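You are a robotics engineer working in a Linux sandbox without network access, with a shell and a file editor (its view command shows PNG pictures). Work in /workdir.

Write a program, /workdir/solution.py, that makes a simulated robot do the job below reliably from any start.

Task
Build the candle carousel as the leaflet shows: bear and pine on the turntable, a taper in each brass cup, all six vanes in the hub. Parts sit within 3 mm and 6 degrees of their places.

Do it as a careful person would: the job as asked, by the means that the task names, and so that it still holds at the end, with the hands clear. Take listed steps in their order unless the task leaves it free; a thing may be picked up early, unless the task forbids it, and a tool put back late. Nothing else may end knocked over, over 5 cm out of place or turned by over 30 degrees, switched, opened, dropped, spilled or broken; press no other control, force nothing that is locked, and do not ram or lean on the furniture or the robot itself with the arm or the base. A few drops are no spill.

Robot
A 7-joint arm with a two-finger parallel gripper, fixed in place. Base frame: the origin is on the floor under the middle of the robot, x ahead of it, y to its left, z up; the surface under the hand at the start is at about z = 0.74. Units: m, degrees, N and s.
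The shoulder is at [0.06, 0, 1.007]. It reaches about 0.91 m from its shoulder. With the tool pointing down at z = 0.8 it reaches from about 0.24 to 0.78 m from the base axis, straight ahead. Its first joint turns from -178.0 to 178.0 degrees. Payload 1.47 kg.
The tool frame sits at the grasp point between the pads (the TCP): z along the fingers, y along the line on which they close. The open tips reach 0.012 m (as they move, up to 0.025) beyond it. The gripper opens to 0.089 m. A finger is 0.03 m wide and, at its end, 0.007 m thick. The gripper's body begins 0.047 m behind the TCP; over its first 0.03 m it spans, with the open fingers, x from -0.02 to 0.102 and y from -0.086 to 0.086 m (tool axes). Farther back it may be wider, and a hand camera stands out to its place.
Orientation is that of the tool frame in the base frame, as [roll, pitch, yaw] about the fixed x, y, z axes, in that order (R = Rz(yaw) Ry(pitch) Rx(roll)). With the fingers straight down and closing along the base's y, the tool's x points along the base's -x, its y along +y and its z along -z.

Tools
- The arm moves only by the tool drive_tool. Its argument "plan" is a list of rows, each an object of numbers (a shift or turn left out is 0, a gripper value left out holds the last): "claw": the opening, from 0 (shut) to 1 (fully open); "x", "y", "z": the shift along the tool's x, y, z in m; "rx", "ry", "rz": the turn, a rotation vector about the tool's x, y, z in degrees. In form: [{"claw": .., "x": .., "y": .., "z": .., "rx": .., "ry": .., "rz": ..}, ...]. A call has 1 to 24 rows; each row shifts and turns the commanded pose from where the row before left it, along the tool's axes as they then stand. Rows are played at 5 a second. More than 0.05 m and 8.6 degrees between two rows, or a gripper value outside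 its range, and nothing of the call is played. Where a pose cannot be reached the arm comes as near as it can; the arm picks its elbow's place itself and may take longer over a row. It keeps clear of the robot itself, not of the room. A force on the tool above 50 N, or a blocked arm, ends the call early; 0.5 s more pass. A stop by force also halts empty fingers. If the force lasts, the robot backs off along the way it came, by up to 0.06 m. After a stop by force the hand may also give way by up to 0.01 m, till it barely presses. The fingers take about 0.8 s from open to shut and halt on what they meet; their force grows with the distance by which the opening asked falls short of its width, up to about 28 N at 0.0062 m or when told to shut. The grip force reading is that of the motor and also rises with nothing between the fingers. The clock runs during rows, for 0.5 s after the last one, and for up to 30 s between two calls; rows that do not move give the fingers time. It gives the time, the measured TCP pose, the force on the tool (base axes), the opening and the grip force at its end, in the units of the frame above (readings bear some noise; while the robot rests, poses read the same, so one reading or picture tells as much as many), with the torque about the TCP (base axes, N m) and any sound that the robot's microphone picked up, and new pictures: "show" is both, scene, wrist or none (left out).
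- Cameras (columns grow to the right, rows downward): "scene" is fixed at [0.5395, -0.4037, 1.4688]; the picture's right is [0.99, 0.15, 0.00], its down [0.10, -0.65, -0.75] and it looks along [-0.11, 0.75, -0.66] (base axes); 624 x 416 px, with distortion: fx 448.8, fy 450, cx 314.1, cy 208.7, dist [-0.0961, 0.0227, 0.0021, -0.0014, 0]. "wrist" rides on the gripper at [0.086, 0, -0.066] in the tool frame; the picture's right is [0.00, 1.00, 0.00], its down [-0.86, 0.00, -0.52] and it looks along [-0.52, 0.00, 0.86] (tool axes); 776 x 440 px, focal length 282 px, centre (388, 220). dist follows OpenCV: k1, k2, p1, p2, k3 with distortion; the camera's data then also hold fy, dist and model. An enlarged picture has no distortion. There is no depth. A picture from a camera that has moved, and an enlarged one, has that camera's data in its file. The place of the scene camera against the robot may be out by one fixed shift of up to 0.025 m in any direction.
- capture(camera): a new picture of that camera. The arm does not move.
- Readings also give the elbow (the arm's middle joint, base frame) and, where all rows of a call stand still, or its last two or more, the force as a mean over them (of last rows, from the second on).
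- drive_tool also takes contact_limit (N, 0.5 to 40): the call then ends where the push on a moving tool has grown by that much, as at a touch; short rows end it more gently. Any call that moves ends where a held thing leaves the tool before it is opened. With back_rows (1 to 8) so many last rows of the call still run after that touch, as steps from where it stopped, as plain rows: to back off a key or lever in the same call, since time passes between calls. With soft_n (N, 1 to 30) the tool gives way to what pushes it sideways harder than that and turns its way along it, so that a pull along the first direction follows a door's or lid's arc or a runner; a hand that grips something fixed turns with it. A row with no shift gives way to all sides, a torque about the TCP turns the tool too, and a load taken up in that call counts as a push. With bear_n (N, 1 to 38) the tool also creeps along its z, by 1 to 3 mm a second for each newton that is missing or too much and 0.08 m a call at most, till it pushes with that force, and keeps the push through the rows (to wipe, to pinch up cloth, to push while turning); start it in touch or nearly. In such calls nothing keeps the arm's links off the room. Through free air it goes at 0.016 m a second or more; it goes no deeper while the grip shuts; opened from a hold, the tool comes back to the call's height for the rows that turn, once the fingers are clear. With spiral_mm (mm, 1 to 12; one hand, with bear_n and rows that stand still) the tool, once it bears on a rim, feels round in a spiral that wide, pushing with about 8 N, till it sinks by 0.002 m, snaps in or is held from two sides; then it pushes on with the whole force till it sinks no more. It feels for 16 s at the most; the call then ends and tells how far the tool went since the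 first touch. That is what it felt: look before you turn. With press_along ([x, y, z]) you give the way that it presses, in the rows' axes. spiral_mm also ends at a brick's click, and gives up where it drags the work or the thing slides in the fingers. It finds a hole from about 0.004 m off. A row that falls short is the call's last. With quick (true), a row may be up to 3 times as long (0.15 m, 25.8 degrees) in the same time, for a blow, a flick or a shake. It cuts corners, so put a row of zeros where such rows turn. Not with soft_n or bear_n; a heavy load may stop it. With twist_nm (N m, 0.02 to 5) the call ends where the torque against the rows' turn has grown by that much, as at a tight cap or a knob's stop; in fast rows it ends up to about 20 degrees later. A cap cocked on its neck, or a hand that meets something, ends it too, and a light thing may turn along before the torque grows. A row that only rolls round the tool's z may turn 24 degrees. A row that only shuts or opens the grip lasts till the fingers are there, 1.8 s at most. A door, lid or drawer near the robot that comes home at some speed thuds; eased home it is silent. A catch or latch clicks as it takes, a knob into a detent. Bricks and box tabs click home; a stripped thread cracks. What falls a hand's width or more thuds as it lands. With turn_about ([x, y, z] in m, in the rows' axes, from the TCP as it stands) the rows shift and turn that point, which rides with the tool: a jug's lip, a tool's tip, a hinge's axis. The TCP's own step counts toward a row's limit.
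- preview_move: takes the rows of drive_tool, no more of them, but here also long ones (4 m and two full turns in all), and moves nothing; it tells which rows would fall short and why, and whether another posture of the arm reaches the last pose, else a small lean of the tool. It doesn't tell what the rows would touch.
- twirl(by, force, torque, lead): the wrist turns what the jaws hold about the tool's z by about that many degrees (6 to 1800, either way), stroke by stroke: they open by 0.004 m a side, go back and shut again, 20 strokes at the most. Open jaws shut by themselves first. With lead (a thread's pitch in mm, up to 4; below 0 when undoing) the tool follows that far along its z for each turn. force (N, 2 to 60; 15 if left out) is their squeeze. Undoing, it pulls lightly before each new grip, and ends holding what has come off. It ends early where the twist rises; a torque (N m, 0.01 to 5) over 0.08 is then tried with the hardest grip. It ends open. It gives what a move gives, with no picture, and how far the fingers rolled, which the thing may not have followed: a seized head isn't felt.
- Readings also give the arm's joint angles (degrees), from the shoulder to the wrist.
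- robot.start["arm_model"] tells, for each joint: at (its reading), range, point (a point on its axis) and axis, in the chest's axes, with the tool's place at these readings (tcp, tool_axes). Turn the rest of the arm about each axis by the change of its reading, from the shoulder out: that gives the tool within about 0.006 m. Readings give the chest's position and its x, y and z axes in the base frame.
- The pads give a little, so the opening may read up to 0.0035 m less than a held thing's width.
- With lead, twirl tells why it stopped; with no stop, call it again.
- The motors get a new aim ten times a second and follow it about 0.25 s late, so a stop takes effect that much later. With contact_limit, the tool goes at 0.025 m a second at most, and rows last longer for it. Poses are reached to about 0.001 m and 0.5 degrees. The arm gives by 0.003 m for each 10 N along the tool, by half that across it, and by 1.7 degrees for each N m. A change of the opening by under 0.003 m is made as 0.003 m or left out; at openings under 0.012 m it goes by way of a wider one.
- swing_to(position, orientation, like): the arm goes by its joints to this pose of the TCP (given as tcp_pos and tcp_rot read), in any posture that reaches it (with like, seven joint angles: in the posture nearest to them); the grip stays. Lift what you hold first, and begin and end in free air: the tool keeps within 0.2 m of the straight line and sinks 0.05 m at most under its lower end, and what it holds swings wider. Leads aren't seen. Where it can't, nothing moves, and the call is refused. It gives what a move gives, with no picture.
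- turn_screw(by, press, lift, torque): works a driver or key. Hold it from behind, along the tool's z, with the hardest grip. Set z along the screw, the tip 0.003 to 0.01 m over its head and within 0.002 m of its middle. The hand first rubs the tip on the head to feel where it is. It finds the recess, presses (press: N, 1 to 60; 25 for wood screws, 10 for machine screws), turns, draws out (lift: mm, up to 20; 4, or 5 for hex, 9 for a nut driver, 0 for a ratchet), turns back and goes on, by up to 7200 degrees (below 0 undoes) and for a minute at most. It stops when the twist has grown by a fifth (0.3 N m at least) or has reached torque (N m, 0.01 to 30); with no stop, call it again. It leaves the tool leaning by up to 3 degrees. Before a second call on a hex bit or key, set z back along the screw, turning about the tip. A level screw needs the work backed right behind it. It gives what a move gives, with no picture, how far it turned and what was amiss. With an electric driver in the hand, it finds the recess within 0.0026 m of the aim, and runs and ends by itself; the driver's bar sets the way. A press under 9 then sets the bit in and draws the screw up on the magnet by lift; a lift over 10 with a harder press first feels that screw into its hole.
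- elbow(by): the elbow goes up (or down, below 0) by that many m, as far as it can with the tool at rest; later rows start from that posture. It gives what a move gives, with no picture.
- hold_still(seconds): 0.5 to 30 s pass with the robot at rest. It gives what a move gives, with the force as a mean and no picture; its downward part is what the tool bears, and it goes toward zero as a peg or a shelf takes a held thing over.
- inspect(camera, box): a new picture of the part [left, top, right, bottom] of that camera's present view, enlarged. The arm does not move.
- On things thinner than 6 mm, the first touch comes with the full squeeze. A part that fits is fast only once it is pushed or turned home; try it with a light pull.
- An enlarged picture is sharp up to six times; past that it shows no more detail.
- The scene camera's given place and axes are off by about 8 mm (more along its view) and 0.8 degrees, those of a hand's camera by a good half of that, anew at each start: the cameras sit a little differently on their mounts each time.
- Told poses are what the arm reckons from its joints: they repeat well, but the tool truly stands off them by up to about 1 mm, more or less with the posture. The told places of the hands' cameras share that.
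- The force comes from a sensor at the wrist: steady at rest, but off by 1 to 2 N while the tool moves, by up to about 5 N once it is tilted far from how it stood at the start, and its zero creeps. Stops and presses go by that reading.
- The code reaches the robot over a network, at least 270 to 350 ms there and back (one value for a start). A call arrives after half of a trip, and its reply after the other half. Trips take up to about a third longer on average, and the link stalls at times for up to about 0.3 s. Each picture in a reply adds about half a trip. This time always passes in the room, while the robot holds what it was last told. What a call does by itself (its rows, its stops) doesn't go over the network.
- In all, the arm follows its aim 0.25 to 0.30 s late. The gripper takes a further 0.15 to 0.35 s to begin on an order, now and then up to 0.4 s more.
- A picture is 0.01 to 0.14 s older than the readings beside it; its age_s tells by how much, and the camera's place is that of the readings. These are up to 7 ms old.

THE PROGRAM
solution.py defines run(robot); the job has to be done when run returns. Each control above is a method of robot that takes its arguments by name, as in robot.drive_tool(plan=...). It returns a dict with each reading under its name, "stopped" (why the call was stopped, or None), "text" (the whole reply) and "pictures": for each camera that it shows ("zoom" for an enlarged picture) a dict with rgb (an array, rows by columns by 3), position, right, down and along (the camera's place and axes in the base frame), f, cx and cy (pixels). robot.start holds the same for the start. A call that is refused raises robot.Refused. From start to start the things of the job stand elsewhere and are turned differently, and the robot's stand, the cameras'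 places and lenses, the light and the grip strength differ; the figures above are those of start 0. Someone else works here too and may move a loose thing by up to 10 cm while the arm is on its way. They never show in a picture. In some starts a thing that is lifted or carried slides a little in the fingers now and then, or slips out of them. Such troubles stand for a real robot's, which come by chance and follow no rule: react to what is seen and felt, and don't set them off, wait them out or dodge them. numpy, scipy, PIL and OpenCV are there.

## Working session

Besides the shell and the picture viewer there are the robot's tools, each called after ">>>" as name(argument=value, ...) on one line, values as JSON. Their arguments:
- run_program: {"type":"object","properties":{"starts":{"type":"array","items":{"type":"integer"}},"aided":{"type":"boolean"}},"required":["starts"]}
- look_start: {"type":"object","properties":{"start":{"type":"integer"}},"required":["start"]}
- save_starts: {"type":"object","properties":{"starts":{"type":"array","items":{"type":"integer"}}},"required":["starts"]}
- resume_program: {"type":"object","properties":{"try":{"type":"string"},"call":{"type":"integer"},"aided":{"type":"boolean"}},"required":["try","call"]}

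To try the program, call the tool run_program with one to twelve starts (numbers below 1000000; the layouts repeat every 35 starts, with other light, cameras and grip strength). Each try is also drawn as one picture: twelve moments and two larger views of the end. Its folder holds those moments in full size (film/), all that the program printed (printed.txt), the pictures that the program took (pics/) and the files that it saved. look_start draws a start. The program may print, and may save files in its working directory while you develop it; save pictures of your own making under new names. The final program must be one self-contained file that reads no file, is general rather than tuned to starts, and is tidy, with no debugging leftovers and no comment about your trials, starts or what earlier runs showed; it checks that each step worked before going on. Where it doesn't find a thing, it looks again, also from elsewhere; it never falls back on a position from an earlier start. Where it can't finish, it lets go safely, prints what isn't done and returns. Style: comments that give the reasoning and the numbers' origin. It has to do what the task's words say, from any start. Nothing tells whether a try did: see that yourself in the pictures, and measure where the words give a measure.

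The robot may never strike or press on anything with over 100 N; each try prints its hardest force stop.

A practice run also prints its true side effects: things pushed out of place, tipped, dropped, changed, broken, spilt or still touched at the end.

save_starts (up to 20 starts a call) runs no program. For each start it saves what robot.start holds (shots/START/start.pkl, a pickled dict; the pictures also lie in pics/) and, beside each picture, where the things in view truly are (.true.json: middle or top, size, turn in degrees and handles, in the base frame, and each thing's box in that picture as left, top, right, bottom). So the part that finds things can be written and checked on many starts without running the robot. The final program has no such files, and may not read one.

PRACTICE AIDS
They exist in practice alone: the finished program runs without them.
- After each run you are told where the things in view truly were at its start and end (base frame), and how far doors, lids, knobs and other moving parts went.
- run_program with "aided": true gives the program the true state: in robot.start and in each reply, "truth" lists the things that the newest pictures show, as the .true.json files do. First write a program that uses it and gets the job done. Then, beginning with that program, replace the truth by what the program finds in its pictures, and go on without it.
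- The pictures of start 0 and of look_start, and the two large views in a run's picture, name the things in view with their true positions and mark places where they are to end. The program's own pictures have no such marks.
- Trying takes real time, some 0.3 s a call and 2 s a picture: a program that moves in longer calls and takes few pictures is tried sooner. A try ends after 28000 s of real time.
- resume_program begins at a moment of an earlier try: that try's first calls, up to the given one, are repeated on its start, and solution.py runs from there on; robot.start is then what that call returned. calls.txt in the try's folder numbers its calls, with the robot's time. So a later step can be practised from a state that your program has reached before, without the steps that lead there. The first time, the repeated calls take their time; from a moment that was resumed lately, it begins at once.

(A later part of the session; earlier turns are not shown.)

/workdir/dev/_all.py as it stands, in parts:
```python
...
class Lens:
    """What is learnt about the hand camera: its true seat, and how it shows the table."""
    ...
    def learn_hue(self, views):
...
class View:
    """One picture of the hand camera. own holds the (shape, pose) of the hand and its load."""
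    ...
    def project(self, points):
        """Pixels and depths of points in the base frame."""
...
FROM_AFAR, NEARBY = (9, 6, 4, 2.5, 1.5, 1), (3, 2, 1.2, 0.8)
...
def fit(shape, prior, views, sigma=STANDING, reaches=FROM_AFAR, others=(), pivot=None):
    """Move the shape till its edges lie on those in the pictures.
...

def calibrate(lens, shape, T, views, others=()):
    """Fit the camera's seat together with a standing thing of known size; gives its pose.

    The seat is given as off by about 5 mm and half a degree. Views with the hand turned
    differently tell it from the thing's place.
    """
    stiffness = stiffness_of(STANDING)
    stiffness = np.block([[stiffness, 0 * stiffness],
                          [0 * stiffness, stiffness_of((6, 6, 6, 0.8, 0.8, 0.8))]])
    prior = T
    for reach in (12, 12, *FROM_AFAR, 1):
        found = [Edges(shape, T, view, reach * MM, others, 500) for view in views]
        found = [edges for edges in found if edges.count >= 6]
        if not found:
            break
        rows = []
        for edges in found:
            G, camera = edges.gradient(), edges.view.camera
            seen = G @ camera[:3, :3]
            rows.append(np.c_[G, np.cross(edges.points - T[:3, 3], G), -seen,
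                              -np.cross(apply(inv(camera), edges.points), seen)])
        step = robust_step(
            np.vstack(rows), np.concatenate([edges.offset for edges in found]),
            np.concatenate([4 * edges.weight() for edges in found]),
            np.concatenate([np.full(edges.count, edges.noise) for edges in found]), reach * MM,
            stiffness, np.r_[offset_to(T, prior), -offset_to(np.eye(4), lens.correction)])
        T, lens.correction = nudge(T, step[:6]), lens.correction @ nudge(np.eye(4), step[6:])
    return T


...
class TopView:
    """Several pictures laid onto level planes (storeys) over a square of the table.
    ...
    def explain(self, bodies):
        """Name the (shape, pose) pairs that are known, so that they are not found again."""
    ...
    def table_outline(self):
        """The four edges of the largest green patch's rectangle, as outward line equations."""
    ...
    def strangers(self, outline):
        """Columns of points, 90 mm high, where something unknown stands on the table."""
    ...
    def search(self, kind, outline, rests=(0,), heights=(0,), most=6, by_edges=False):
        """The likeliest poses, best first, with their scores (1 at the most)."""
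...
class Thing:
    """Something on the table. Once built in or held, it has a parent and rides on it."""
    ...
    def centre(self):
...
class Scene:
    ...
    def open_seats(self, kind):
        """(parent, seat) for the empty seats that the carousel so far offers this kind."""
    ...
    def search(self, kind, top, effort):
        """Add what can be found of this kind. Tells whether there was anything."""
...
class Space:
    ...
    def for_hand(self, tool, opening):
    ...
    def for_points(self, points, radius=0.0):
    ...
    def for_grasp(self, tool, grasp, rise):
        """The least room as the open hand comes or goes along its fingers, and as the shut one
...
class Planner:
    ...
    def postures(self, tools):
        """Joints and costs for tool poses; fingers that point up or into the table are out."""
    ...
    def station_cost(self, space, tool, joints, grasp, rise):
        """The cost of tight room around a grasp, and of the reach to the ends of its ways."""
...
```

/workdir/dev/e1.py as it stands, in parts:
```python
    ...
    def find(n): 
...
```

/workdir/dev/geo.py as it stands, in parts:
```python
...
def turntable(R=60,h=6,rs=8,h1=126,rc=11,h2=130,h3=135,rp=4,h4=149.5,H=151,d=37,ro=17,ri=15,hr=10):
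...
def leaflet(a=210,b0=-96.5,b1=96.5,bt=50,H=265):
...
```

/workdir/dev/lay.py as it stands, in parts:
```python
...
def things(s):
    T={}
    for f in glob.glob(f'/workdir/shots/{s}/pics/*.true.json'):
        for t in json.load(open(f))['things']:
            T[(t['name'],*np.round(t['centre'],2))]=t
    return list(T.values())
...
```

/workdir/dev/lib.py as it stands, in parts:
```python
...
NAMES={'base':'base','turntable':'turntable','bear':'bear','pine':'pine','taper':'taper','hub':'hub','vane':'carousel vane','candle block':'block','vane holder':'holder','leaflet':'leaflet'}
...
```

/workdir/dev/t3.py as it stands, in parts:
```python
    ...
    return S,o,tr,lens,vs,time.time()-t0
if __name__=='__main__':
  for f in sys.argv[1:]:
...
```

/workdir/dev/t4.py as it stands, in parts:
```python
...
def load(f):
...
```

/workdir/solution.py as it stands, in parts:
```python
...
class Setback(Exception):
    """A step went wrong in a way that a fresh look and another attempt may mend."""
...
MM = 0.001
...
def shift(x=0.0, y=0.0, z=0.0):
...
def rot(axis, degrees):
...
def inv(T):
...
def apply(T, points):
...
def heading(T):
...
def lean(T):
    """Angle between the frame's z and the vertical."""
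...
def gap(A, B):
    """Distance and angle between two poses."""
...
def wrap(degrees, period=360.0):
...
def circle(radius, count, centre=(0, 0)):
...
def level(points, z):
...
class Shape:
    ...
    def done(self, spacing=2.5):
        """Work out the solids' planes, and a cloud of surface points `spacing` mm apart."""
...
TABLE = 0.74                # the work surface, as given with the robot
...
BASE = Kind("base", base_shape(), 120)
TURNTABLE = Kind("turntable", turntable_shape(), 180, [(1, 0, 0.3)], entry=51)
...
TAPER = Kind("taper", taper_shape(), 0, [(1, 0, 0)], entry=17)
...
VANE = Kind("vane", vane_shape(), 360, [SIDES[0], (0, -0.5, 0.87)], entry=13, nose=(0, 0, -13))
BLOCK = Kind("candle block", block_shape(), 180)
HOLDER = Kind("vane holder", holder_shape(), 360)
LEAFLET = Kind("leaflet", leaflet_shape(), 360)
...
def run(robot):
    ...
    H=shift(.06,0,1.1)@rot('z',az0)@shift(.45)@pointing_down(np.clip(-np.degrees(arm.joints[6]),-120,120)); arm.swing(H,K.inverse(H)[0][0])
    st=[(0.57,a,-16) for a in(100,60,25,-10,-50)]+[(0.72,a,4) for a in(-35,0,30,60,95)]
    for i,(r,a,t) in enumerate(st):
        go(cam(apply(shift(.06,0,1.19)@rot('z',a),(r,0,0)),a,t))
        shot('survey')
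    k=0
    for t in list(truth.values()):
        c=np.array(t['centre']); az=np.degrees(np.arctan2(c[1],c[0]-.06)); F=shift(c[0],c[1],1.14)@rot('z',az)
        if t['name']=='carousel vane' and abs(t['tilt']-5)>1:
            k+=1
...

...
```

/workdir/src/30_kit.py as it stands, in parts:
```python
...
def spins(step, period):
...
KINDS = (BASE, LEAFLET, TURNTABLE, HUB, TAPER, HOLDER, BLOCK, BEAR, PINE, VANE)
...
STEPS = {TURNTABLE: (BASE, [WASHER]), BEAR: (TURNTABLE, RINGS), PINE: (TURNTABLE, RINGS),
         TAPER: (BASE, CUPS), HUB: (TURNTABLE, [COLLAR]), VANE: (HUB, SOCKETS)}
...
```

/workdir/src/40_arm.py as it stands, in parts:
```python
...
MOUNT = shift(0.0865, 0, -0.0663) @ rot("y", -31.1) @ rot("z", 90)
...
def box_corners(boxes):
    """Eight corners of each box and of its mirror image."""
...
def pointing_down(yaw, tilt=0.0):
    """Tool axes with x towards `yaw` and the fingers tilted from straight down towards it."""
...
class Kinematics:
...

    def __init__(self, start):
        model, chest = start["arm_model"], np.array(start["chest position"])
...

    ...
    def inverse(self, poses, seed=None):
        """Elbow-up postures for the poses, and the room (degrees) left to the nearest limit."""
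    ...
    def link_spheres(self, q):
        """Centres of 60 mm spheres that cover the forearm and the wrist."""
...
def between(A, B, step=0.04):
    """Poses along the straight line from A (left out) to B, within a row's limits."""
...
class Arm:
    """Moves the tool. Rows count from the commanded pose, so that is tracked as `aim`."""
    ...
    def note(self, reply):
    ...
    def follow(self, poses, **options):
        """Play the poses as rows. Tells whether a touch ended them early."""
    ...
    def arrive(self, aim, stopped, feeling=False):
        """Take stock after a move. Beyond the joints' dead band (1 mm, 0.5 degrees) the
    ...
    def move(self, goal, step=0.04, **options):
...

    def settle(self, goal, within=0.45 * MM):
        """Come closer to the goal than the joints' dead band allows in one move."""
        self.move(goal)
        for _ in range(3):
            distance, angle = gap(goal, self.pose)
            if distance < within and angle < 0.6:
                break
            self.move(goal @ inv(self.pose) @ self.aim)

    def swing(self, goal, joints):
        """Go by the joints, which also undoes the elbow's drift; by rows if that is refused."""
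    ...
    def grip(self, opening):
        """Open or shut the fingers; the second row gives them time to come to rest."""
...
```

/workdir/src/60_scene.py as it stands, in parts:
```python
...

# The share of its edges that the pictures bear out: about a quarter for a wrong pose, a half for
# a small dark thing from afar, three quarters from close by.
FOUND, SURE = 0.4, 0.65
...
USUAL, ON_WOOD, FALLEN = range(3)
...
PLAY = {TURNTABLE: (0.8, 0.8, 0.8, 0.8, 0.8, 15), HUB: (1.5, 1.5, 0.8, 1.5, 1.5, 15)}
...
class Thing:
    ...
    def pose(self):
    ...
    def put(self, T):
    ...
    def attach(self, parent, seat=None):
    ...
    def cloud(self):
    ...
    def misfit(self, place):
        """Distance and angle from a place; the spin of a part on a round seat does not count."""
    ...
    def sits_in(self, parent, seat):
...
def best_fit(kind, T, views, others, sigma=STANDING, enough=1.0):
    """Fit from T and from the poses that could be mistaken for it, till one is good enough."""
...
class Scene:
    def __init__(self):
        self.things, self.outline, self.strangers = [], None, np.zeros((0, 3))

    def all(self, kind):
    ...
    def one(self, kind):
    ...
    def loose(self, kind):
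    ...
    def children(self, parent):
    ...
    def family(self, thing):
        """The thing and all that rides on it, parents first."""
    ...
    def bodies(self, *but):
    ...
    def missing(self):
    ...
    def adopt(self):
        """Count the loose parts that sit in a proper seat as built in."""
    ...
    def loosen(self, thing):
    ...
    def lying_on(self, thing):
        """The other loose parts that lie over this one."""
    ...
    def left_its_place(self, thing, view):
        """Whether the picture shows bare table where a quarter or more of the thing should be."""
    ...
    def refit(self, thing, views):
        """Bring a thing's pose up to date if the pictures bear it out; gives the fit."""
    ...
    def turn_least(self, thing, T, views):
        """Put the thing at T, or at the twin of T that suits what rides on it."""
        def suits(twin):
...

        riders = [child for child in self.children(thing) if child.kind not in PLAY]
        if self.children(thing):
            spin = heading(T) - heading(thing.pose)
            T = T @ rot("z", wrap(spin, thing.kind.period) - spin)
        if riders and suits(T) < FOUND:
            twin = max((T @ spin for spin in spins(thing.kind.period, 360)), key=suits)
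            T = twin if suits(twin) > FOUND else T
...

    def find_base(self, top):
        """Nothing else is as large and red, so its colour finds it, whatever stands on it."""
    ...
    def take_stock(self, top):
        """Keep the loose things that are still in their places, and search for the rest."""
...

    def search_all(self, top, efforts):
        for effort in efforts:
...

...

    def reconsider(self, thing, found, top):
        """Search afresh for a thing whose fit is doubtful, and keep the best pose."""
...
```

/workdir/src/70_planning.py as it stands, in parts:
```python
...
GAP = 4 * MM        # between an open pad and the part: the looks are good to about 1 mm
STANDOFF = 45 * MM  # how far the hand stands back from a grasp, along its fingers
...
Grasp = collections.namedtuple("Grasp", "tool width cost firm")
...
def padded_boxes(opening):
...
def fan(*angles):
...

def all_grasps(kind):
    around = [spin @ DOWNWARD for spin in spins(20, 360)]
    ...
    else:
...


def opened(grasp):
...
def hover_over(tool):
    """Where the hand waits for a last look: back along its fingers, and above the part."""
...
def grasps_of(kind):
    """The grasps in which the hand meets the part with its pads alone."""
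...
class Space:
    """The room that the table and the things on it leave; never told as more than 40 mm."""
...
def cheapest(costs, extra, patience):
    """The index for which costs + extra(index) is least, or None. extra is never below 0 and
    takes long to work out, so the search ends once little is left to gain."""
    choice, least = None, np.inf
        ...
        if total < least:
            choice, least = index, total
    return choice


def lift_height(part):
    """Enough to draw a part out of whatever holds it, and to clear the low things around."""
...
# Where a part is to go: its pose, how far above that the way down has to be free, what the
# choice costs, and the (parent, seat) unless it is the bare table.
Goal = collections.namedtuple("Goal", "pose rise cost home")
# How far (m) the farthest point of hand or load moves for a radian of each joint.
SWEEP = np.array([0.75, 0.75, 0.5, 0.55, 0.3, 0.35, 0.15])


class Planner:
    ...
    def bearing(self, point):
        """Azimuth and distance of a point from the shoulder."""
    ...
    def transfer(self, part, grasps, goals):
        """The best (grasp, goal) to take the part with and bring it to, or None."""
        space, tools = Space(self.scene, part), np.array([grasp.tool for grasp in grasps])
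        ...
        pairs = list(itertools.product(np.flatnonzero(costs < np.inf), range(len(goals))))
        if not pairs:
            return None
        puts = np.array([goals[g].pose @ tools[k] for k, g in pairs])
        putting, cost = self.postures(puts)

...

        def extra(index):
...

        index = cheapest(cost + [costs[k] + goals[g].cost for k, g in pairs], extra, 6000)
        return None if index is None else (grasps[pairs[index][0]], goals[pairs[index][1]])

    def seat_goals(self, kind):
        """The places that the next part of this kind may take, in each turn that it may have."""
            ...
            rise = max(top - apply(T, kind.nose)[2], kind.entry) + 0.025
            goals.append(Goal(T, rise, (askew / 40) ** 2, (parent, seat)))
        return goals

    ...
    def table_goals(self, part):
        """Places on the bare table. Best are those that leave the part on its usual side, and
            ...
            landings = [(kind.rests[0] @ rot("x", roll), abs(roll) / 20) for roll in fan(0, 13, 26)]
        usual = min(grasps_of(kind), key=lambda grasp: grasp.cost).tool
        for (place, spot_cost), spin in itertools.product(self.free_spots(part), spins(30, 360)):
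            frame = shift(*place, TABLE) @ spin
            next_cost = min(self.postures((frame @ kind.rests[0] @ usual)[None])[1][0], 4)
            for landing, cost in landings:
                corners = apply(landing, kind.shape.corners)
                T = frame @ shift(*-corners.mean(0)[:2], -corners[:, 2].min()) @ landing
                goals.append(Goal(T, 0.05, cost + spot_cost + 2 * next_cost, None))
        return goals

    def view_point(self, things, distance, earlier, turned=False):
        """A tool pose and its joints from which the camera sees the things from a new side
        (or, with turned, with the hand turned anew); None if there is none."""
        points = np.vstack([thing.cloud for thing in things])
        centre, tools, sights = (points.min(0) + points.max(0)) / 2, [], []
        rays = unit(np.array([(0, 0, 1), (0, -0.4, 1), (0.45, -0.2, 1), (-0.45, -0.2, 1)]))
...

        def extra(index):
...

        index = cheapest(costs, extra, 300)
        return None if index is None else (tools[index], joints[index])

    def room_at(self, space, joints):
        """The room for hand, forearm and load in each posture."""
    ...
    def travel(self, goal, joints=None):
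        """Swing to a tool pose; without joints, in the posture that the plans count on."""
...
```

```bash
cd /workdir && python3 - <<'EOF'
def sub(f,a,b,n=1):
    s=open(f).read(); assert s.count(a)==n,(f,a,s.count(a))
    open(f,'w').write(s.replace(a,b))
f='src/60_scene.py'
sub(f,'''        if self.children(thing):
            spin = heading(T) - heading(thing.pose)
            T = T @ rot("z", wrap(spin, thing.kind.period) - spin)
        if riders and suits(T) < FOUND:
            twin = max((T @ spin for spin in spins(thing.kind.period, 360)), key=suits)''','''        period, spin = thing.kind.period, heading(inv(thing.pose) @ T)
        T = T @ rot("z", (wrap(spin, period) if period else 0) - spin)
        if riders and suits(T) < FOUND:
            twin = max((T @ spin for spin in spins(period, 360)), key=suits)''')
sub(f,'''"""Put the thing at T, or at the twin of T that suits what rides on it."""''','''"""Put the thing at the twin of T that is nearest to its pose, or suits what rides on it."""''')
f='src/70_planning.py'
sub(f,'''def all_grasps(kind):''','''def squared(tool):
    """The same hold on a vane once the pads have turned its shank flat."""
    roll = wrap(np.degrees(np.arctan2(tool[2, 1], tool[1, 1])), 180)
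    return shift(z=6 * MM) @ rot("x", -roll) @ shift(z=-6 * MM) @ tool


def all_grasps(kind):''')
sub(f,'''    """The index for which costs + extra(index) is least, or None. extra is never below 0 and
    takes long to work out, so the search ends once little is left to gain."""''','''    """The index for which costs + extra(index) is least, or None, and that sum. extra is never
    below 0 and takes long to work out, so the search ends once little is left to gain."""''')
sub(f,"            choice, least = index, total\n    return choice\n","            choice, least = index, total\n    return choice, least\n")
sub(f,'''Goal = collections.namedtuple("Goal", "pose rise cost home")
''','''Goal = collections.namedtuple("Goal", "pose rise cost home")
Plan = collections.namedtuple("Plan", "cost grasp goal")
NO_PLAN = Plan(np.inf, None, None)
''')
sub(f,'''"""The best (grasp, goal) to take the part with and bring it to, or None."""''','''"""The best grasp to take the part with, and the best goal to bring it to."""''')
sub(f,"        if not pairs:\n            return None\n","        if not pairs:\n            return NO_PLAN\n")
sub(f,'''        index = cheapest(cost + [costs[k] + goals[g].cost for k, g in pairs], extra, 6000)
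        return None if index is None else (grasps[pairs[index][0]], goals[pairs[index][1]])
''','''        index, cost = cheapest(cost + [costs[k] + goals[g].cost for k, g in pairs], extra, 6000)
        return NO_PLAN if index is None else Plan(cost, grasps[pairs[index][0]], goals[pairs[index][1]])

    def plan(self, part, to_seat=True):
        """Straight to a seat if that goes well, else to a place where the part is easier to take."""
        grasps = grasps_of(part.kind)
        if part is self.arm.load:
            # Only flat on its shank does a vane stay put in the fingers.
            firm = part.kind is not VANE or abs(part.local[1, 1]) > 0.99
            grasps = [Grasp(inv(part.local), self.arm.opening, 0.0, firm)]
        firm = [grasp for grasp in grasps if grasp.firm and to_seat]
        direct = self.transfer(part, firm, self.seat_goals(part.kind)) if firm else NO_PLAN
        if direct.cost < DETOUR:
            return direct
        relay = self.transfer(part, grasps, self.table_goals(part))
        return direct if direct.cost < relay.cost + DETOUR else relay._replace(cost=relay.cost + DETOUR)
''')
sub(f,'''# How far (m) the farthest point''','''# The cost of putting a part down and taking it anew; a plain, roomy plan costs 1 or 2.
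DETOUR = 8
# How far (m) the farthest point''')
sub(f,'''        usual = min(grasps_of(kind), key=lambda grasp: grasp.cost).tool
''','''        lowest = [apply(landing, kind.shape.corners)[:, 2].min() for landing, _ in landings]
        if part is self.arm.load:
            # As a last resort it is put down as it hangs, with the fingers just clear of the table.
            hand = apply(self.arm.pose, box_corners(padded_boxes(self.arm.opening + 2 * GAP)))
            landings.append((pose(part.pose[:3, :3]), 16))
            lowest.append(min(hand[..., 2].min() - 3 * MM, part.corners[:, 2].min()) - part.pose[2, 3])
        usual = min(grasps_of(kind), key=lambda grasp: grasp.cost).tool
''')
sub(f,'''            for landing, cost in landings:
                corners = apply(landing, kind.shape.corners)
                T = frame @ shift(*-corners.mean(0)[:2], -corners[:, 2].min()) @ landing
''','''            for (landing, cost), z in zip(landings, lowest):
                T = frame @ shift(*-apply(landing, kind.shape.centre)[:2], -z) @ landing
''')
sub(f,'''    def view_point(self, things, distance, earlier, turned=False):
        """A tool pose and its joints from which the camera sees the things from a new side
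        (or, with turned, with the hand turned anew); None if there is none."""
        points = np.vstack([thing.cloud for thing in things])
''','''    def view_point(self, points, things, distance, earlier, turned=False):
        """A tool pose and its joints from which the camera sees the points (of these things) from
        a new side or, with turned, with the hand turned anew."""
''')
sub(f,'''        index = cheapest(costs, extra, 300)
        return None if index is None else (tools[index], joints[index])
''','''        index, _ = cheapest(costs, extra, 300)
        if index is None:
            raise Setback("there is no place to look from")
        return tools[index], joints[index]
''')
f='src/40_arm.py'
sub(f,'''    def settle(self, goal, within=0.45 * MM):
        """Come closer to the goal than the joints' dead band allows in one move."""
        self.move(goal)
        for _ in range(3):
            distance, angle = gap(goal, self.pose)
            if distance < within and angle < 0.6:
                break
            self.move(goal @ inv(self.pose) @ self.aim)
''','''    def settle(self, goal):
        """Come closer over or under the goal than the joints' dead band allows in one move."""
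        self.move(goal, 4 * MM)
        for _ in range(3):
            miss = goal[:3, 3] - self.pose[:3, 3]
            if np.hypot(*miss[:2]) < 0.35 * MM:
                break
            self.move(shift(*miss[:2]) @ self.aim)
''')
EOF
cat > src/80_lookout.py <<'EOF'


# ---------------------------------------------------------------------------
# Looking about with the hand camera
# ---------------------------------------------------------------------------

# The survey goes out and back, high enough to pass over the leaflet. For each sweep: the
# camera's distance from the shoulder, the tilt of the fingers, and the azimuths.
SURVEY_HEIGHT = 1.19
SWEEPS = ((0.57, 15, (100, 60, 25, -10, -50)), (0.72, 35, (-35, 0, 30, 60, 95)))
# Spreads of a held part's pose about the TCP, in tool axes. The pads centre and square it, so
# it can only be off, or slide, within their plane.
IN_HAND, SLID = (0.8, 0.4, 0.8, 1, 3, 1), (6, 1, 6, 5, 15, 5)


class Lookout:
    def __init__(self, robot, planner):
        self.robot, self.planner, self.arm, self.scene = robot, planner, planner.arm, planner.scene
        self.lens, self.calibrated, self.surveys = Lens(), False, 0
        self.first = View(robot.start["pictures"]["wrist"], self.arm.pose, self.arm.opening, self.lens)
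        self.expected_hold = None

    def picture(self, points=None):
        """A picture of the whole view, or enlarged about the points (sharp up to six times)."""
        size = self.first.size
        low, high = 0 * size, size
        if points is not None:
            pixels = self.first.project(apply(self.first.tool @ inv(self.arm.pose), points))[0]
            low, high = np.clip([pixels.min(0), pixels.max(0)], 0, size)
        half = size / 2 * np.clip(1.2 * ((high - low) / size).max(), 1 / 6, 1)
        middle = np.clip((low + high) / 2, half, size - half)
        box = np.r_[middle - half, middle + half].round().astype(int).tolist()
        reply = self.robot.inspect(camera="wrist", box=box)
        view = View(reply["pictures"]["zoom"], self.arm.pose, self.arm.opening, self.lens)
        if self.arm.load:
            view.own.append(self.arm.load.body)
        return view

    def close_ups(self, things, count, distance, earlier=(), watch=False, turned=False):
        """Add pictures of the things from new sides; with watch, a whole view goes with each."""
        views, points = list(earlier), np.vstack([thing.cloud for thing in things])
        for _ in range(count):
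            self.planner.travel(*self.planner.view_point(points, things, distance, views, turned))
            if watch:
                views.append(self.picture())
                self.watch(views[-1])
            views.append(self.picture(points))
        return views

    def watch(self, view):
        """Make sure that nothing in a whole view has been moved."""
        for thing in self.scene.things:
            if (thing.parent is None and self.scene.left_its_place(thing, view)
                    and (thing.kind is LEAFLET or self.scene.refit(thing, [view]).support < FOUND)):
                raise Setback(f"a {thing.kind.name} is no longer where it was")

    def overview(self):
        """Pictures of the whole table, each time from other places, and the carousel in them."""
        views, space = [], Space(self.scene)
        for reach, tilt, azimuths in SWEEPS:
            for azimuth in np.add(azimuths, (0, -12, 8)[self.surveys % 3]):
                tool = pointing_down(0, tilt)
                tool = (shift(*self.planner.chain.shoulder[:2], SURVEY_HEIGHT) @ rot("z", azimuth)
                        @ shift(*((reach, 0, 0) - (tool @ MOUNT)[:3, 3])) @ tool)
                joints, room = self.planner.chain.inverse(tool)
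                if room[0] > 1 and self.planner.room_at(space, joints)[0] > 0.035:
                    self.planner.travel(tool, joints[0])
                    views.append(self.picture())
        self.surveys += 1
        if not views:
            raise Setback("there is no place to look from")
        if not self.calibrated:
            self.lens.learn_hue(views)
            self.scene.outline = whole_table(views).table_outline()
        self.scene.find_base(whole_table(views))
        if not self.scene.all(BASE):
            raise Setback("the base is not to be seen")
        if self.calibrated:
            self.audit()
        else:
            self.calibrate(views)
        return views

    def calibrate(self, distant):
        """Find the camera's true seat from the base, which is large and of known size."""
        base = self.scene.one(BASE)
        # What else stands on the table is not known yet, so the hand keeps above the turntable.
        near = self.close_ups([base], 4, 0.36, turned=True)
        for _ in range(2):
            base.put(calibrate(self.lens, BASE.shape, base.pose, near + distant))
            found = best_fit(BASE, base.pose, near, [])
            base.put(found.pose)
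        if found.support < 0.5:
            self.lens.correction = np.eye(4)
            self.scene.things.remove(base)
            raise Setback("the pictures of the base do not agree")
        self.calibrated = True

    def survey(self):
        """Find everything anew; what does not show from above is searched for from close by."""
        scene, top = self.scene, whole_table(self.overview())
        scene.take_stock(top)
        scene.find_strangers(top)
        for points, things in scene.hiding_places():
            if not scene.missing():
                break
            views = []
            for _ in range(3):
                self.planner.travel(*self.planner.view_point(points, things, 0.28, views))
                views.append(self.picture(np.vstack([points + step for step in level(circle(0.05, 4), 0)])))
            scene.search_all(TopView(views, points.mean(0), 0.2), (USUAL, ON_WOOD, FALLEN))
            scene.find_strangers(top)

    def study(self, thing):
        """Measure a thing and its neighbours from close by; gives the pictures."""
        scene, views = self.scene, self.close_ups([thing], 2, 0.19, watch=True)
        found = scene.refit(thing, views)
        if found.support < SURE:
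            views = self.close_ups([thing], 1, 0.19, views)
            found = scene.refit(thing, views)
        if thing.parent and (found.support < FOUND or not thing.sits_in(thing.parent, thing.seat)):
            scene.loosen(thing)
        if not thing.parent and found.support < SURE:
            found = scene.reconsider(thing, found, TopView(views, thing.centre, 0.13))
        if found.support < FOUND:
            raise Setback(f"the {thing.kind.name} is not where it was")
        for other in scene.things:
            if (other is not thing and not other.parent and other.kind is not LEAFLET
                    and np.linalg.norm(other.centre - thing.centre) < other.kind.shape.radius + 0.08):
                scene.refit(other, views)
        scene.adopt()
        return views

    def confirm(self, thing, views):
        """Refit the thing. The newest picture must bear it out; earlier ones only add depth."""
        self.scene.refit(thing, views)
        newest = fit(thing.kind.shape, thing.pose, views[-1:], reaches=(), others=self.scene.bodies(thing))
        if newest.support < FOUND and len(views) > 1:
            del views[:-1]
            newest = self.scene.refit(thing, views)
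        return newest.support > FOUND

    def check_hold(self, view):
        """Measure how the part sits in the fingers."""
        part, tool, others = self.arm.load, self.arm.pose, self.scene.bodies()
        shape, expected = part.kind.shape, tool @ self.expected_hold
        del view.own[1:]
        found = fit(shape, expected, [view], IN_HAND, NEARBY, others, tool)
        distance, angle = gap(tool, found.pose @ inv(self.expected_hold))
        if found.support < SURE or distance > 1.5 * MM or angle > 3:
            slid = max((fit(shape, tool @ rot("y", pivoted) @ self.expected_hold, [view], SLID, FROM_AFAR,
                            others, tool) for pivoted in fan(0, 12, 24)), key=merit)
            if slid.support > found.support + 0.05:
                found, self.expected_hold = slid, inv(tool) @ slid.pose
        if found.support < FOUND:
            self.arm.wait()
            raise Setback(f"the {part.kind.name} does not sit in the fingers as it should")
        part.put(found.pose)
        view.own.append(part.body)

    def find_carousel(self):
        """Find the carousel again from above it, with a part in the hand."""
        base, view = self.scene.one(BASE), self.picture()
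        self.check_hold(view)
        if self.scene.refit(base, [view]).support < 0.5:
            self.scene.find_base(TopView([view], base.centre, 0.25))
            if self.scene.refit(base, [view]).support < 0.5:
                self.overview()
                return
        for thing in self.scene.family(base):
            if thing.kind in PLAY:
                self.scene.refit(thing, [view])

    def audit(self):
        """Look at the carousel from three sides; a part that is not in its seat is loose again."""
        base, *parts = self.scene.family(self.scene.one(BASE))
        views = self.close_ups([base, *parts], 3, 0.33)
        if self.scene.refit(base, views).support < FOUND:
            raise Setback("the base is not where it was")
        for part in parts:
            if part.parent and (self.scene.refit(part, views).support < FOUND
                                or not part.sits_in(part.parent, part.seat)):
                self.study(part)


def whole_table(views):
    """A top view of all that the arm can reach in front of it and to its sides."""
    return TopView(views, (0.4, 0.1), 0.95)
EOF
cat > src/90_builder.py <<'EOF'


# ---------------------------------------------------------------------------
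# Building
# ---------------------------------------------------------------------------

# The force reading is off by 1 to 2 N on the move, so a touch counts from twice that.
TOUCH = 4
# Where to try (mm, along and across the camera's line of sight) if a part lands on its seat's
# rim: the tightest fit, a figure's, has 1.3 mm of play, and a picture tells least along its sight.
TRIES = ((0, 0), (0, 0), (1.3, 0), (-1.3, 0), (0, 1.3), (0, -1.3))
# Thirteen parts, some taken twice, and room for mishaps; so many in a row end the work.
ROUNDS, PATIENCE = 60, 8


class Builder:
    def __init__(self, robot):
        self.arm, self.scene = Arm(robot), Scene()
        self.planner = Planner(self.arm, self.scene)
        self.lookout = Lookout(robot, self.planner)

    def build(self):
        """Work through the leaflet; after any setback, look at everything anew."""
        known, setbacks = False, 0
        for _ in range(ROUNDS):
            try:
                if self.arm.load:
                    self.deliver(to_seat=False)
                if not known:
                    self.rise()
                    self.lookout.survey()
                    known = True
                if self.scene.undone():
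                    setbacks *= not self.advance(self.scene.undone()[0])
                    continue
                self.lookout.audit()
                if not self.scene.undone():
                    return
            except Setback as setback:
                print(f"Setback: {setback}.")
                known, setbacks = False, setbacks + 1
                if setbacks == PATIENCE:
                    return

    def rise(self):
        """Lift the empty hand to the survey's height, in the upright posture that plans count on."""
        arm, chain = self.arm, self.arm.chain
        if not self.scene.things:
            arm.move(shift(z=max(0, 1.1 - arm.aim[2, 3])) @ arm.aim)
        azimuth = self.planner.bearing(arm.pose[:3, 3])[0]
        tool = (shift(*chain.shoulder[:2], 1.1) @ rot("z", azimuth) @ shift(0.45)
                @ pointing_down(np.clip(-np.degrees(arm.joints[6]), -120, 120)))
        if self.scene.things:
            self.planner.travel(tool)
        else:
            arm.swing(tool, chain.inverse(tool)[0][0])
        # Nearly shut, the fingers hide the least of the picture.
        arm.grip(0.02)

    def advance(self, kind):
        """Move one part for this step. Tells whether it is now built in."""
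        part = self.choose(kind)
        views = self.lookout.study(part)
        if not part.parent:
            plan = self.planner.plan(part, to_seat=part.kind is kind)
            if plan.grasp is None:
                raise Setback(f"there is no way to take the {part.kind.name}")
            self.take(part, plan.grasp, views)
            self.deliver(to_seat=part.kind is kind)
        return part.parent is not None

    def choose(self, kind):
        """The part of this kind that is easiest to take, or else another that is in its way."""
        parts = self.scene.loose(kind)
        if not parts:
            raise Setback(f"no loose {kind.name} is to be seen")
        free = [part for part in parts if not self.scene.lying_on(part)]
        costs = [self.planner.plan(part).cost for part in free]
        if min(costs, default=np.inf) < np.inf:
            return free[np.argmin(costs)]
        others = [other for step in STEPS for other in self.scene.loose(step) if other is not parts[0]]
        tree = cKDTree(parts[0].cloud)
        near = [other for other in others if tree.query(other.cloud)[0].min() < 0.04]
        return next(iter(self.scene.lying_on(parts[0]) + near + parts))

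    def take(self, part, grasp, views):
        arm, name, planned = self.arm, part.kind.name, part.pose @ grasp.tool
        arm.grip(opened(grasp))
        self.planner.travel(hover_over(planned))
        views.append(self.lookout.picture(part.corners))
        if not self.lookout.confirm(part, views) or gap(planned, part.pose @ grasp.tool)[0] > 6 * MM:
            raise Setback(f"the {name} is not where it was")
        tool = part.pose @ grasp.tool
        arm.move(tool @ shift(z=-STANDOFF))
        arm.move(tool, 5 * MM, contact_limit=1.5 * TOUCH)
        miss = (inv(arm.pose) @ tool)[:3, 3]
        if np.linalg.norm(miss) > 2.5 * MM:
            self.give_up(tool, f"something was in the way to the {name}")
        arm.grip(0)
        if not 0.55 * grasp.width < arm.opening < grasp.width + 2.5 * MM:
            arm.grip(max(opened(grasp), arm.opening + GAP))
            self.give_up(tool, f"the fingers did not shut on the {name}")
        flat = part.kind is VANE and grasp.width > 9 * MM and arm.opening < 8.5 * MM
        hold = shift(miss[0], 0, miss[2]) @ inv(squared(grasp.tool) if flat else grasp.tool)
        gripped, lift = arm.aim, lift_height(part)
        self.scene.things.remove(part)
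        part.parent, part.local, arm.load, self.lookout.expected_hold = arm, hold, part, hold
        if arm.move(shift(z=lift) @ gripped, 5 * MM, contact_limit=2.5 * TOUCH):
            arm.move(gripped, 3 * MM, contact_limit=TOUCH)
            self.let_go()
            self.planner.shunned.append(tool)
            raise Setback(f"the {name} is caught on something")
        self.lookout.check_hold(self.lookout.picture(part.corners))

    def give_up(self, tool, reason):
        """Draw the open hand back from a grasp, and prefer another one next time."""
        self.planner.shunned.append(tool)
        self.draw_back(tool)
        raise Setback(reason)

    def draw_back(self, tool):
        self.arm.follow([*between(self.arm.aim, tool @ shift(z=-STANDOFF), 8 * MM), hover_over(tool)])

    def let_go(self):
        part, self.arm.load = self.arm.load, None
        part.attach(None)
        self.scene.things.append(part)
        self.arm.grip(self.arm.opening + 2 * GAP)
        self.draw_back(self.arm.aim)

    def deliver(self, to_seat):
        """Bring the held part to a seat, planning anew whenever that has moved; else put it down."""
        part = self.arm.load
        for attempt in range(6):
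            goal = self.planner.plan(part, to_seat and attempt < 5).goal
            if goal is None:
                raise Setback(f"there is no place for the {part.kind.name}")
            if goal.home is None:
                return self.put_down(goal)
            if self.approach(goal):
                return self.insert(goal)

    def put_down(self, goal):
        arm, part = self.arm, self.arm.load
        self.planner.travel(shift(z=goal.rise) @ goal.pose @ inv(part.local))
        arm.move(shift(z=-MM) @ goal.pose @ inv(part.local), 2.5 * MM, contact_limit=TOUCH)
        self.let_go()
        # It now falls onto the side that is nearest to how it was held, keeping its heading.
        rest = max(part.kind.rests, key=lambda T: T[2, :3] @ part.pose[2, :3])
        rest = rot("z", heading(part.pose @ inv(rest))) @ rest
        part.put(shift(*(part.centre - apply(rest, part.kind.shape.centre))[:2], TABLE) @ rest)

    def place_of(self, goal):
        """The goal's pose as its parent now stands."""
        return goal.home[0].pose @ goal.home[1] @ goal.spin

    def over(self, goal, rise):
        """The tool pose that holds the part so high over its seat."""
        return self.place_of(goal) @ shift(z=rise) @ inv(self.arm.load.local)

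    def aim_at(self, goal, views):
        """Look at the part and its seat together. Tells whether both are still as planned."""
        part, parent = self.arm.load, goal.home[0]
        around = np.linalg.norm(parent.cloud - goal.pose[:3, 3], axis=1) < part.kind.shape.radius + 0.045
        views.append(self.lookout.picture(np.r_[part.corners, parent.cloud[around]]))
        before = self.over(goal, 0)
        self.lookout.check_hold(views[-1])
        return self.lookout.confirm(parent, views) and nearly(before, self.over(goal, 0))

    def approach(self, goal):
        """Come down over the seat in stages, with a look at each: someone may move the carousel.
        Tells whether the part now hangs just over its seat."""
        arm, low = self.arm, self.arm.load.kind.entry + 0.01
        rises = np.linspace(goal.rise, low, 2 + int((goal.rise - low) / 0.07))
        rises = rises[arm.chain.inverse([self.over(goal, rise) for rise in rises])[1] > 1]
        if not len(rises):
            return False
        planned, high, views = self.over(goal, 0), self.over(goal, rises[0]), []
        self.planner.travel(high)
        self.lookout.find_carousel()
        if not (nearly(planned, self.over(goal, 0)) and nearly(high, arm.pose)):
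            return False
        for rise in rises:
            blocked = rise < rises[0] and arm.move(self.over(goal, rise), 5 * MM, contact_limit=TOUCH)
            if blocked or not self.aim_at(goal, views):
                arm.move(high, 0.02)
                self.lookout.find_carousel()
                return False
        return True

    def insert(self, goal):
        """Lower the part into its seat by touch, let go, and see that it sits there."""
        arm, part, (parent, seat) = self.arm, self.arm.load, goal.home
        entry, sight = part.kind.entry, rot("z", heading(arm.pose))
        for along, across in TRIES:
            aside = shift(*apply(sight, (along * MM, across * MM, 0)))
            arm.settle(aside @ self.over(goal, entry + 3 * MM))
            # Rows of 1.5 mm go at 7.5 mm/s; a stop comes 0.25 s late, which adds about 6 N.
            down = (self.over(goal, -MM) - self.over(goal, entry + 3 * MM))[:3, 3]
            arm.move(shift(*down) @ arm.aim, 1.5 * MM, contact_limit=TOUCH)
            # On the rim, the part would stand 5.7 mm high at the least.
            if (inv(self.place_of(goal)) @ part.pose)[2, 3] < 2.8 * MM:
                break
            arm.move(self.over(goal, entry + 0.01), 4 * MM)
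            if not self.aim_at(goal, []):
                arm.move(self.over(goal, min(goal.rise, entry + 0.06)), 0.01)
                raise Setback(f"the seat of the {part.kind.name} has moved")
        else:
            self.planner.shunned.append(self.over(goal, 0))
            raise Setback(f"the {part.kind.name} does not go into its seat")
        place = self.place_of(goal)
        self.let_go()
        part.put(place)
        part.attach(parent, seat)
        views = [self.lookout.picture(np.r_[part.corners, apply(place, level(circle(0.045, 8), 0))])]
        self.scene.refit(parent, views)
        if self.scene.refit(part, views).support < 0.55 or not part.sits_in(parent, seat):
            self.lookout.study(part)

    def finish(self):
        """Leave the hand empty and clear of everything, and tell what is not done."""
        for step in (self.lower_load, self.rise):
            try:
                step()
            except Setback as setback:
                print(f"Setback: {setback}.")
        undone = [kind.name for kind in self.scene.undone()]
        print(f"Not built in: {', '.join(undone)}." if undone else "The carousel is built.")

    def lower_load(self):
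        """Put a part that is still held on the table, or at least lower it onto what is below."""
        try:
            if self.arm.load:
                self.deliver(to_seat=False)
        finally:
            if self.arm.load:
                drop = self.arm.load.corners[:, 2].min() - TABLE
                self.arm.move(shift(z=-drop) @ self.arm.aim, 3 * MM, contact_limit=TOUCH)
                self.let_go()


def nearly(A, B):
    """Whether a tool pose is so near to another that the room planned for it still holds."""
    return bool(np.all(np.less(gap(A, B), (8 * MM, 8))))


def run(robot):
    builder = Builder(robot)
    builder.build()
    builder.finish()
EOF
python3 - <<'EOF'
def sub(f,a,b,n=1):
    s=open(f).read(); assert s.count(a)==n,(f,a,s.count(a))
    open(f,'w').write(s.replace(a,b))
f='/workdir/src/70_planning.py'
sub(f,'''# choice costs, and the (parent, seat) unless it is the bare table.
Goal = collections.namedtuple("Goal", "pose rise cost home")''','''# choice costs and, unless it is the bare table, the (parent, seat) and the part's spin in it.
Goal = collections.namedtuple("Goal", "pose rise cost home spin", defaults=(None, None))''')
sub(f,"(parent, seat)))\n        return goals","(parent, seat), spin))\n        return goals")
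sub(f,"2 * next_cost, None))","2 * next_cost))")
f='/workdir/src/60_scene.py'
sub(f,'''    def search_all(self, top, efforts):''','''    def find_strangers(self, top):
        top.explain(self.bodies())
        self.strangers = top.strangers(self.outline)

    def hiding_places(self):
        """Where a part may lie unseen from above, as (points, things): at anything unknown, and
        on or beside the larger things."""
        places, unknown = [], self.strangers[self.strangers[:, 2] < TABLE + 0.025]
        unknown = unknown[np.linalg.norm(unknown[:, :2], axis=1) < 1.0]
        while len(unknown) and len(places) < 3:
            near = np.linalg.norm(unknown - unknown[0], axis=1) < 0.12
            places.append((unknown[near], []))
            unknown = unknown[~near]
        return places + [(thing.cloud, [thing]) for kind in (HOLDER, BASE, BLOCK, TURNTABLE)
                         for thing in self.loose(kind)]

    def search_all(self, top, efforts):''')
f='/workdir/src/40_arm.py'
s=open(f).read()
s+='''
    def wait(self):
        """Stand still for a moment, to learn whether the load is still there."""
        self.arrive(self.aim, self.note(self.robot.hold_still(seconds=0.5)))
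'''
open(f,'w').write(s)
EOF
cat > dev/spy.py <<'EOF'


# ---- development logging ----
import pickle, traceback, time, sys
np.set_printoptions(precision=1,suppress=True,linewidth=200)
LOG=open('log.txt','w',buffering=1); STATE=dict(n=0,clock=0,truth=[],shots=[],depth=0)
def log(*a): LOG.write(' '.join(str(x) for x in a)+'\n')
def eul(T): return Rotation.from_matrix(T[:3,:3]).as_euler('xyz',degrees=True)
def ps(T): return f"{(T[:3,3]*1e3).round(1).tolist()} {eul(T).round(1).tolist()}"
TN={'vane':'carousel vane','candle block':'block','vane holder':'holder'}
def versus(kind,T):
    c=apply(T,kind.shape.centre if kind is not TAPER else (0,0,.0425)); t=[t for t in STATE['truth'] if TN.get(kind.name,kind.name) in t['name']]
    if not t: return ''
    t=min(t,key=lambda t:np.linalg.norm(c-t['centre']))
    return f"TRUTH d{(c-t['centre'])*1e3} yaw {wrap(heading(T)-t['yaw'],kind.period or 1):.0f} tilt {lean(T):.0f}/{t['tilt']}"
class Spy:
    def __init__(s,robot): s.robot=robot; s.start=robot.start; s.Refused=robot.Refused
    def __getattr__(s,name):
        def call(**kw):
            STATE['n']+=1; n=STATE['n']
            try: r=getattr(s.robot,name)(**kw)
            except s.Refused as e:
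                log(f'      #{n} {name} REFUSED {e}'); raise
            if r.get('truth'): STATE['truth']=r['truth']
            if 'tcp_pos' in r:
                STATE['clock']=r['clock']
                log(f"      #{n} {name[:5]} t{r['clock']} n{len(kw.get('plan',[]))} {r['tcp_pos']} {r['tcp_rot']} w{r['width']} F{r['wrist_force']} q{[round(x) for x in r['joint angles']]} {r['text'][:r['text'].find('clock')][:200]!r}"+(f" SOUND {r['text'][r['text'].find('sound'):][:80]!r}" if 'sound' in r['text'] else ''))
            else: log(f"      #{n} {name} {kw.get('box')}")
            return r
        return call
def trace(cls,name,before=None,after=None):
    f=getattr(cls,name)
    def g(self,*a,**k):
        t0=time.process_time(); x=before(self,*a,**k) if before else None
        r=f(self,*a,**k)
        if after: after(self,r,x,time.process_time()-t0,*a,**k)
        return r
    setattr(cls,name,g)
def dump(): pickle.dump(STATE['shots'],open('shots.pkl','wb'))
def snapshot(self,v,x,dt,*a,**k):
    L=self.arm.load
    STATE['shots'].append(dict(n=STATE['n'],tool=v.tool,opening=self.arm.opening,lens=self.lens.correction,hue=self.lens.table_hue,told=v.told,f=v.f,centre=v.centre,outline=self.scene.outline,strangers=self.scene.strangers,
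        things=[(t.kind.name,t.pose,t.parent is not None) for t in self.scene.things],load=L and (L.kind.name,L.local,self.expected_hold),truth=STATE['truth'],joints=self.arm.joints))
trace(Lookout,'picture',after=snapshot)
def refitted(self,F,T0,dt,thing,views):
    log(f"    refit {thing.kind.name} s{F.support:.2f} seen{F.seen:.1f}/{len(views)} moved {(F.pose-T0)[:3,3]*1e3} {gap(F.pose,T0)[1]:.1f}deg",
        f"misfit {thing.misfit(thing.parent.pose@thing.seat)[0]*1e3:.1f}mm {thing.misfit(thing.parent.pose@thing.seat)[1]:.1f}deg" if thing.parent else '',versus(thing.kind,F.pose),f'{dt:.1f}s')
trace(Scene,'refit',lambda s,t,v:t.pose,refitted)
trace(Scene,'reconsider',after=lambda s,F,x,dt,t,f,top:log(f"  reconsider {t.kind.name} {f.support:.2f}->{F.support:.2f} {versus(t.kind,F.pose)} {dt:.0f}s"))
trace(Scene,'search',lambda s,*a:len(s.things),lambda s,r,n,dt,kind,top,e:log(f"    search {kind.name} effort{e} +{len(s.things)-n} {dt:.0f}s",[ps(t.pose) for t in s.things[n:]]))
def held(self,r,x,dt,view):
    L=self.arm.load; F=fit(L.kind.shape,L.pose,[type('V',(View,),{'__init__':lambda s:s.__dict__.update(view.__dict__,own=view.own[:1])})()],reaches=(),others=self.scene.bodies())
    D=L.local@inv(x); log(f"    hold {L.kind.name} s{F.support:.2f} seen{F.seen:.2f} vs expected {ps(D)} {'SLID' if x is not self.expected_hold else ''} {versus(L.kind,L.pose)}")
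trace(Lookout,'check_hold',lambda s,v:s.expected_hold,held)
def planned(self,P,x,dt,part,*a,**k):
    log(f"    plan {part.kind.name} cost {P.cost:.1f} {dt:.1f}s",*(() if P.grasp is None else (f"grasp {ps(P.grasp.tool)} w{P.grasp.width*1e3:.1f}",'seat' if P.goal.home else 'TABLE',ps(P.goal.pose))))
trace(Planner,'plan',after=planned)
trace(Lookout,'calibrate',after=lambda s,r,x,dt,v:log('  calibrated',ps(s.lens.correction),s.scene.one(BASE) and versus(BASE,s.scene.one(BASE).pose)))
trace(Lookout,'survey',lambda s:log('SURVEY t',STATE['clock']),lambda s,r,x,dt:(dump(),log(f'  surveyed {dt:.0f}s missing',[k.name for k in s.scene.missing()],'strangers',len(s.scene.strangers)//10)))
trace(Lookout,'audit',lambda s:log('  AUDIT'))
trace(Lookout,'find_carousel',lambda s:log('  find_carousel'))
trace(Lookout,'study',lambda s,t:log('  study',t.kind.name,ps(t.pose)))
trace(Builder,'advance',lambda s,k:log('STEP',k.name,'t',STATE['clock'],'call',STATE['n']),lambda s,r,x,dt,k:(dump(),log('  built' if r else '  NOT built',f'{dt:.0f}s cpu')))
for _n in ('take','approach','insert','put_down'): trace(Builder,_n,lambda s,*a,_n=_n:log('  '+_n))
def went(self,r,x,dt,goal,step=0,**k):
    if step==1.5*MM: log(f"  lowered: touched {r} short {(self.pose-goal)[:3,3]*1e3}")
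trace(Arm,'move',after=went)
trace(Arm,'settle',after=lambda s,r,x,dt,g:log(f"    settled {(s.pose-g)[:3,3]*1e3} {gap(s.pose,g)[1]:.1f}deg"))
_print=print
def print(*a): log('PRINT',*a,'t',STATE['clock'],'call',STATE['n']); _print(*a)
_run=run
def run(robot):
    try: _run(Spy(robot))
    except Exception: log(traceback.format_exc()); _print('CRASH',traceback.format_exc()[-300:])
    dump()
EOF
cat > dev/build.sh <<'EOF'
#!/bin/sh
# dev/build.sh [extra files...]  -> solution.py (no argument: final)
cd /workdir; cat src/*.py "$@" > solution.py; python3 -m py_compile solution.py && wc -l solution.py
EOF
chmod +x dev/build.sh; dev/build.sh dev/spy.py; python3 -m pyflakes solution.py 2>&1 | head
```

```text
2339 solution.py
python3.13: No module named pyflakes
```

```bash
cd /workdir && python3 - <<'EOF'
def sub(f,a,b,n=1):
    s=open(f).read(); assert s.count(a)==n,(f,a,s.count(a))
    open(f,'w').write(s.replace(a,b))
f='src/80_lookout.py'
sub(f,'''        base = self.scene.one(BASE)
        # What else stands on the table is not known yet, so the hand keeps above the turntable.
        near = self.close_ups([base], 4, 0.36, turned=True)
''','''        base = self.scene.one(BASE)
        if not self.scene.all(LEAFLET):
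            self.scene.search(LEAFLET, whole_table(distant), USUAL)
        # What else stands on the table is not known yet, so the hand keeps above the turntable's top.
        around = np.mgrid[-0.3:0.3:0.02, -0.3:0.3:0.02].reshape(2, -1).T
        self.scene.strangers = level(base.centre[:2] + around, TABLE + 0.13)
        near = self.close_ups([base], 4, 0.28, turned=True)
''')
EOF
cat > dev/t6.py <<'EOF'
# offline planner test: scenes from truth files
from lib import *
class FakeRobot:
    def __init__(s,start): s.start=start
def from_truth(s):
    tr={}
    for f in glob.glob(f'/workdir/shots/{s}/pics/*.true.json'):
        d=json.load(open(f))
        for t in (d if isinstance(d,list) else d['things']): tr[t['name'],tuple(t['centre'])]=t
    S=Scene()
    for k in KINDS:
        for t in tr.values():
            if NAMES[k.name] not in t['name'] or (k is TAPER and 'block' in t['name']): continue
            R=rot('z',t['yaw'])
            if k is VANE:
                if abs(t['tilt']-5)<=1: R=R@rot('y',5)
                elif abs(t['tilt']-33)<=1: R=R@pose(k.rests[0][:3,:3]); R=rot('z',t['yaw']-heading(R))@R
                else: continue
            c=k.shape.centre if k is not TAPER else np.array((0,0,.0425))
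            T=shift(*(t['centre']-apply(R,c)))@R
            if k is LEAFLET: T[2,3]=TABLE
            S.things.append(Thing(k,T))
    S.outline=ConvexHull(np.vstack([t.corners[:,:2] for t in S.things])).equations
    return S
if __name__=='__main__':
  for s in map(int,sys.argv[1:]):
    st=pickle.load(open(f'/workdir/shots/{s}/start.pkl','rb')); st.setdefault('stopped',None)
    arm=Arm(FakeRobot(st)); S=from_truth(s); P=Planner(arm,S); out=[]; t0=time.time()
    b=S.one(BASE)
    for kind in STEPS:
        for part in S.loose(kind):
            if not S.open_seats(kind): continue
            t1=time.time(); p=P.plan(part)
            if p.grasp is None: out.append(f'{kind.name[:3]}:NONE'); g=P.seat_goals(kind)[0]
            else:
                g=p.goal; tool=part.pose@p.grasp.tool
                out.append(f"{kind.name[:3]}:{p.cost:.1f}{'' if g.home else 'R'}/{180-lean(tool):.0f}°"+(f'[{time.time()-t1:.0f}s]' if time.time()-t1>4 else ''))
                if not g.home: g=P.seat_goals(kind)[0]
            part.put(g.pose); part.attach(*g.home)
    print(s,f'base r{P.bearing(b.centre)[1]:.2f}',' '.join(out),f'{time.time()-t0:.0f}s',flush=True)
EOF
cd dev && timeout 500 python3 t6.py 0 5 2>&1 | tail -20
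```

```text
0 base r0.44 tur:NONE bea:NONE pin:NONE tap:NONE tap:NONE tap:NONE hub:NONE van:NONE van:NONE van:NONE van:NONE van:NONE van:NONE 46s
5 base r0.55 tur:NONE bea:NONE pin:NONE tap:NONE tap:NONE tap:NONE hub:NONE van:NONE van:NONE van:NONE van:NONE van:NONE van:NONE 27s
```

```bash
cd /workdir/dev && cat > /tmp/d.py <<'EOF'
import sys; sys.path.insert(0,'/workdir/dev')
from t6 import *
st=pickle.load(open(f'/workdir/shots/0/start.pkl','rb')); st.setdefault('stopped',None)
arm=Arm(FakeRobot(st)); S=from_truth(0); P=Planner(arm,S)
part=S.one(TURNTABLE); G=grasps_of(TURNTABLE); tools=np.array([part.pose@g.tool for g in G])
q,c=P.postures(tools); print(np.isfinite(c).sum()); k=np.argmin(c+[g.cost for g in G]); sp=Space(S,part)
print(tools[k].round(3),np.degrees(q[k])); print(sp.for_grasp(tools[k],G[k],.04),sp.for_hand(tools[k],.018),sp.for_points(P.chain.link_spheres(q[k][None])[0],.06))
print(P.station_cost(sp,tools[k],q[k],G[k],.04)); print([ (t.kind.name,(t.pose[:3,3]*1e3).round()) for t in S.things]); print(len(P.seat_goals(TURNTABLE)))
EOF
python3 /tmp/d.py
```

```text
204
[[-0.9  0.5  0.  -0. ]
 [ 0.5  0.9  0.   0.7]
 [ 0.   0.  -1.   0.9]
 [ 0.   0.   0.   1. ]] [ 95.4  44.   -0.   64.1  -0.   71.8 -55.6]
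-0.812265332023759 -0.812265332023759 0.04
inf
[('base', array([341., 336., 740.])), ('turntable', array([ -3., 664., 739.])), ('hub', array([561., 213., 740.])), ('taper', array([675.,  23., 746.])), ('taper', array([702.,  71., 746.])), ('taper', array([730., 119., 746.])), ('vane holder', array([170., 416., 740.])), ('bear', array([303., 699., 740.])), ('pine', array([142., 605., 740.])), ('vane', array([ 42., 520., 752.])), ('vane', array([186., 568., 752.])), ('vane', array([225., 454., 765.])), ('vane', array([385.,  88., 765.])), ('vane', array([427., 138., 765.])), ('vane', array([469., 188., 765.]))]
12
```

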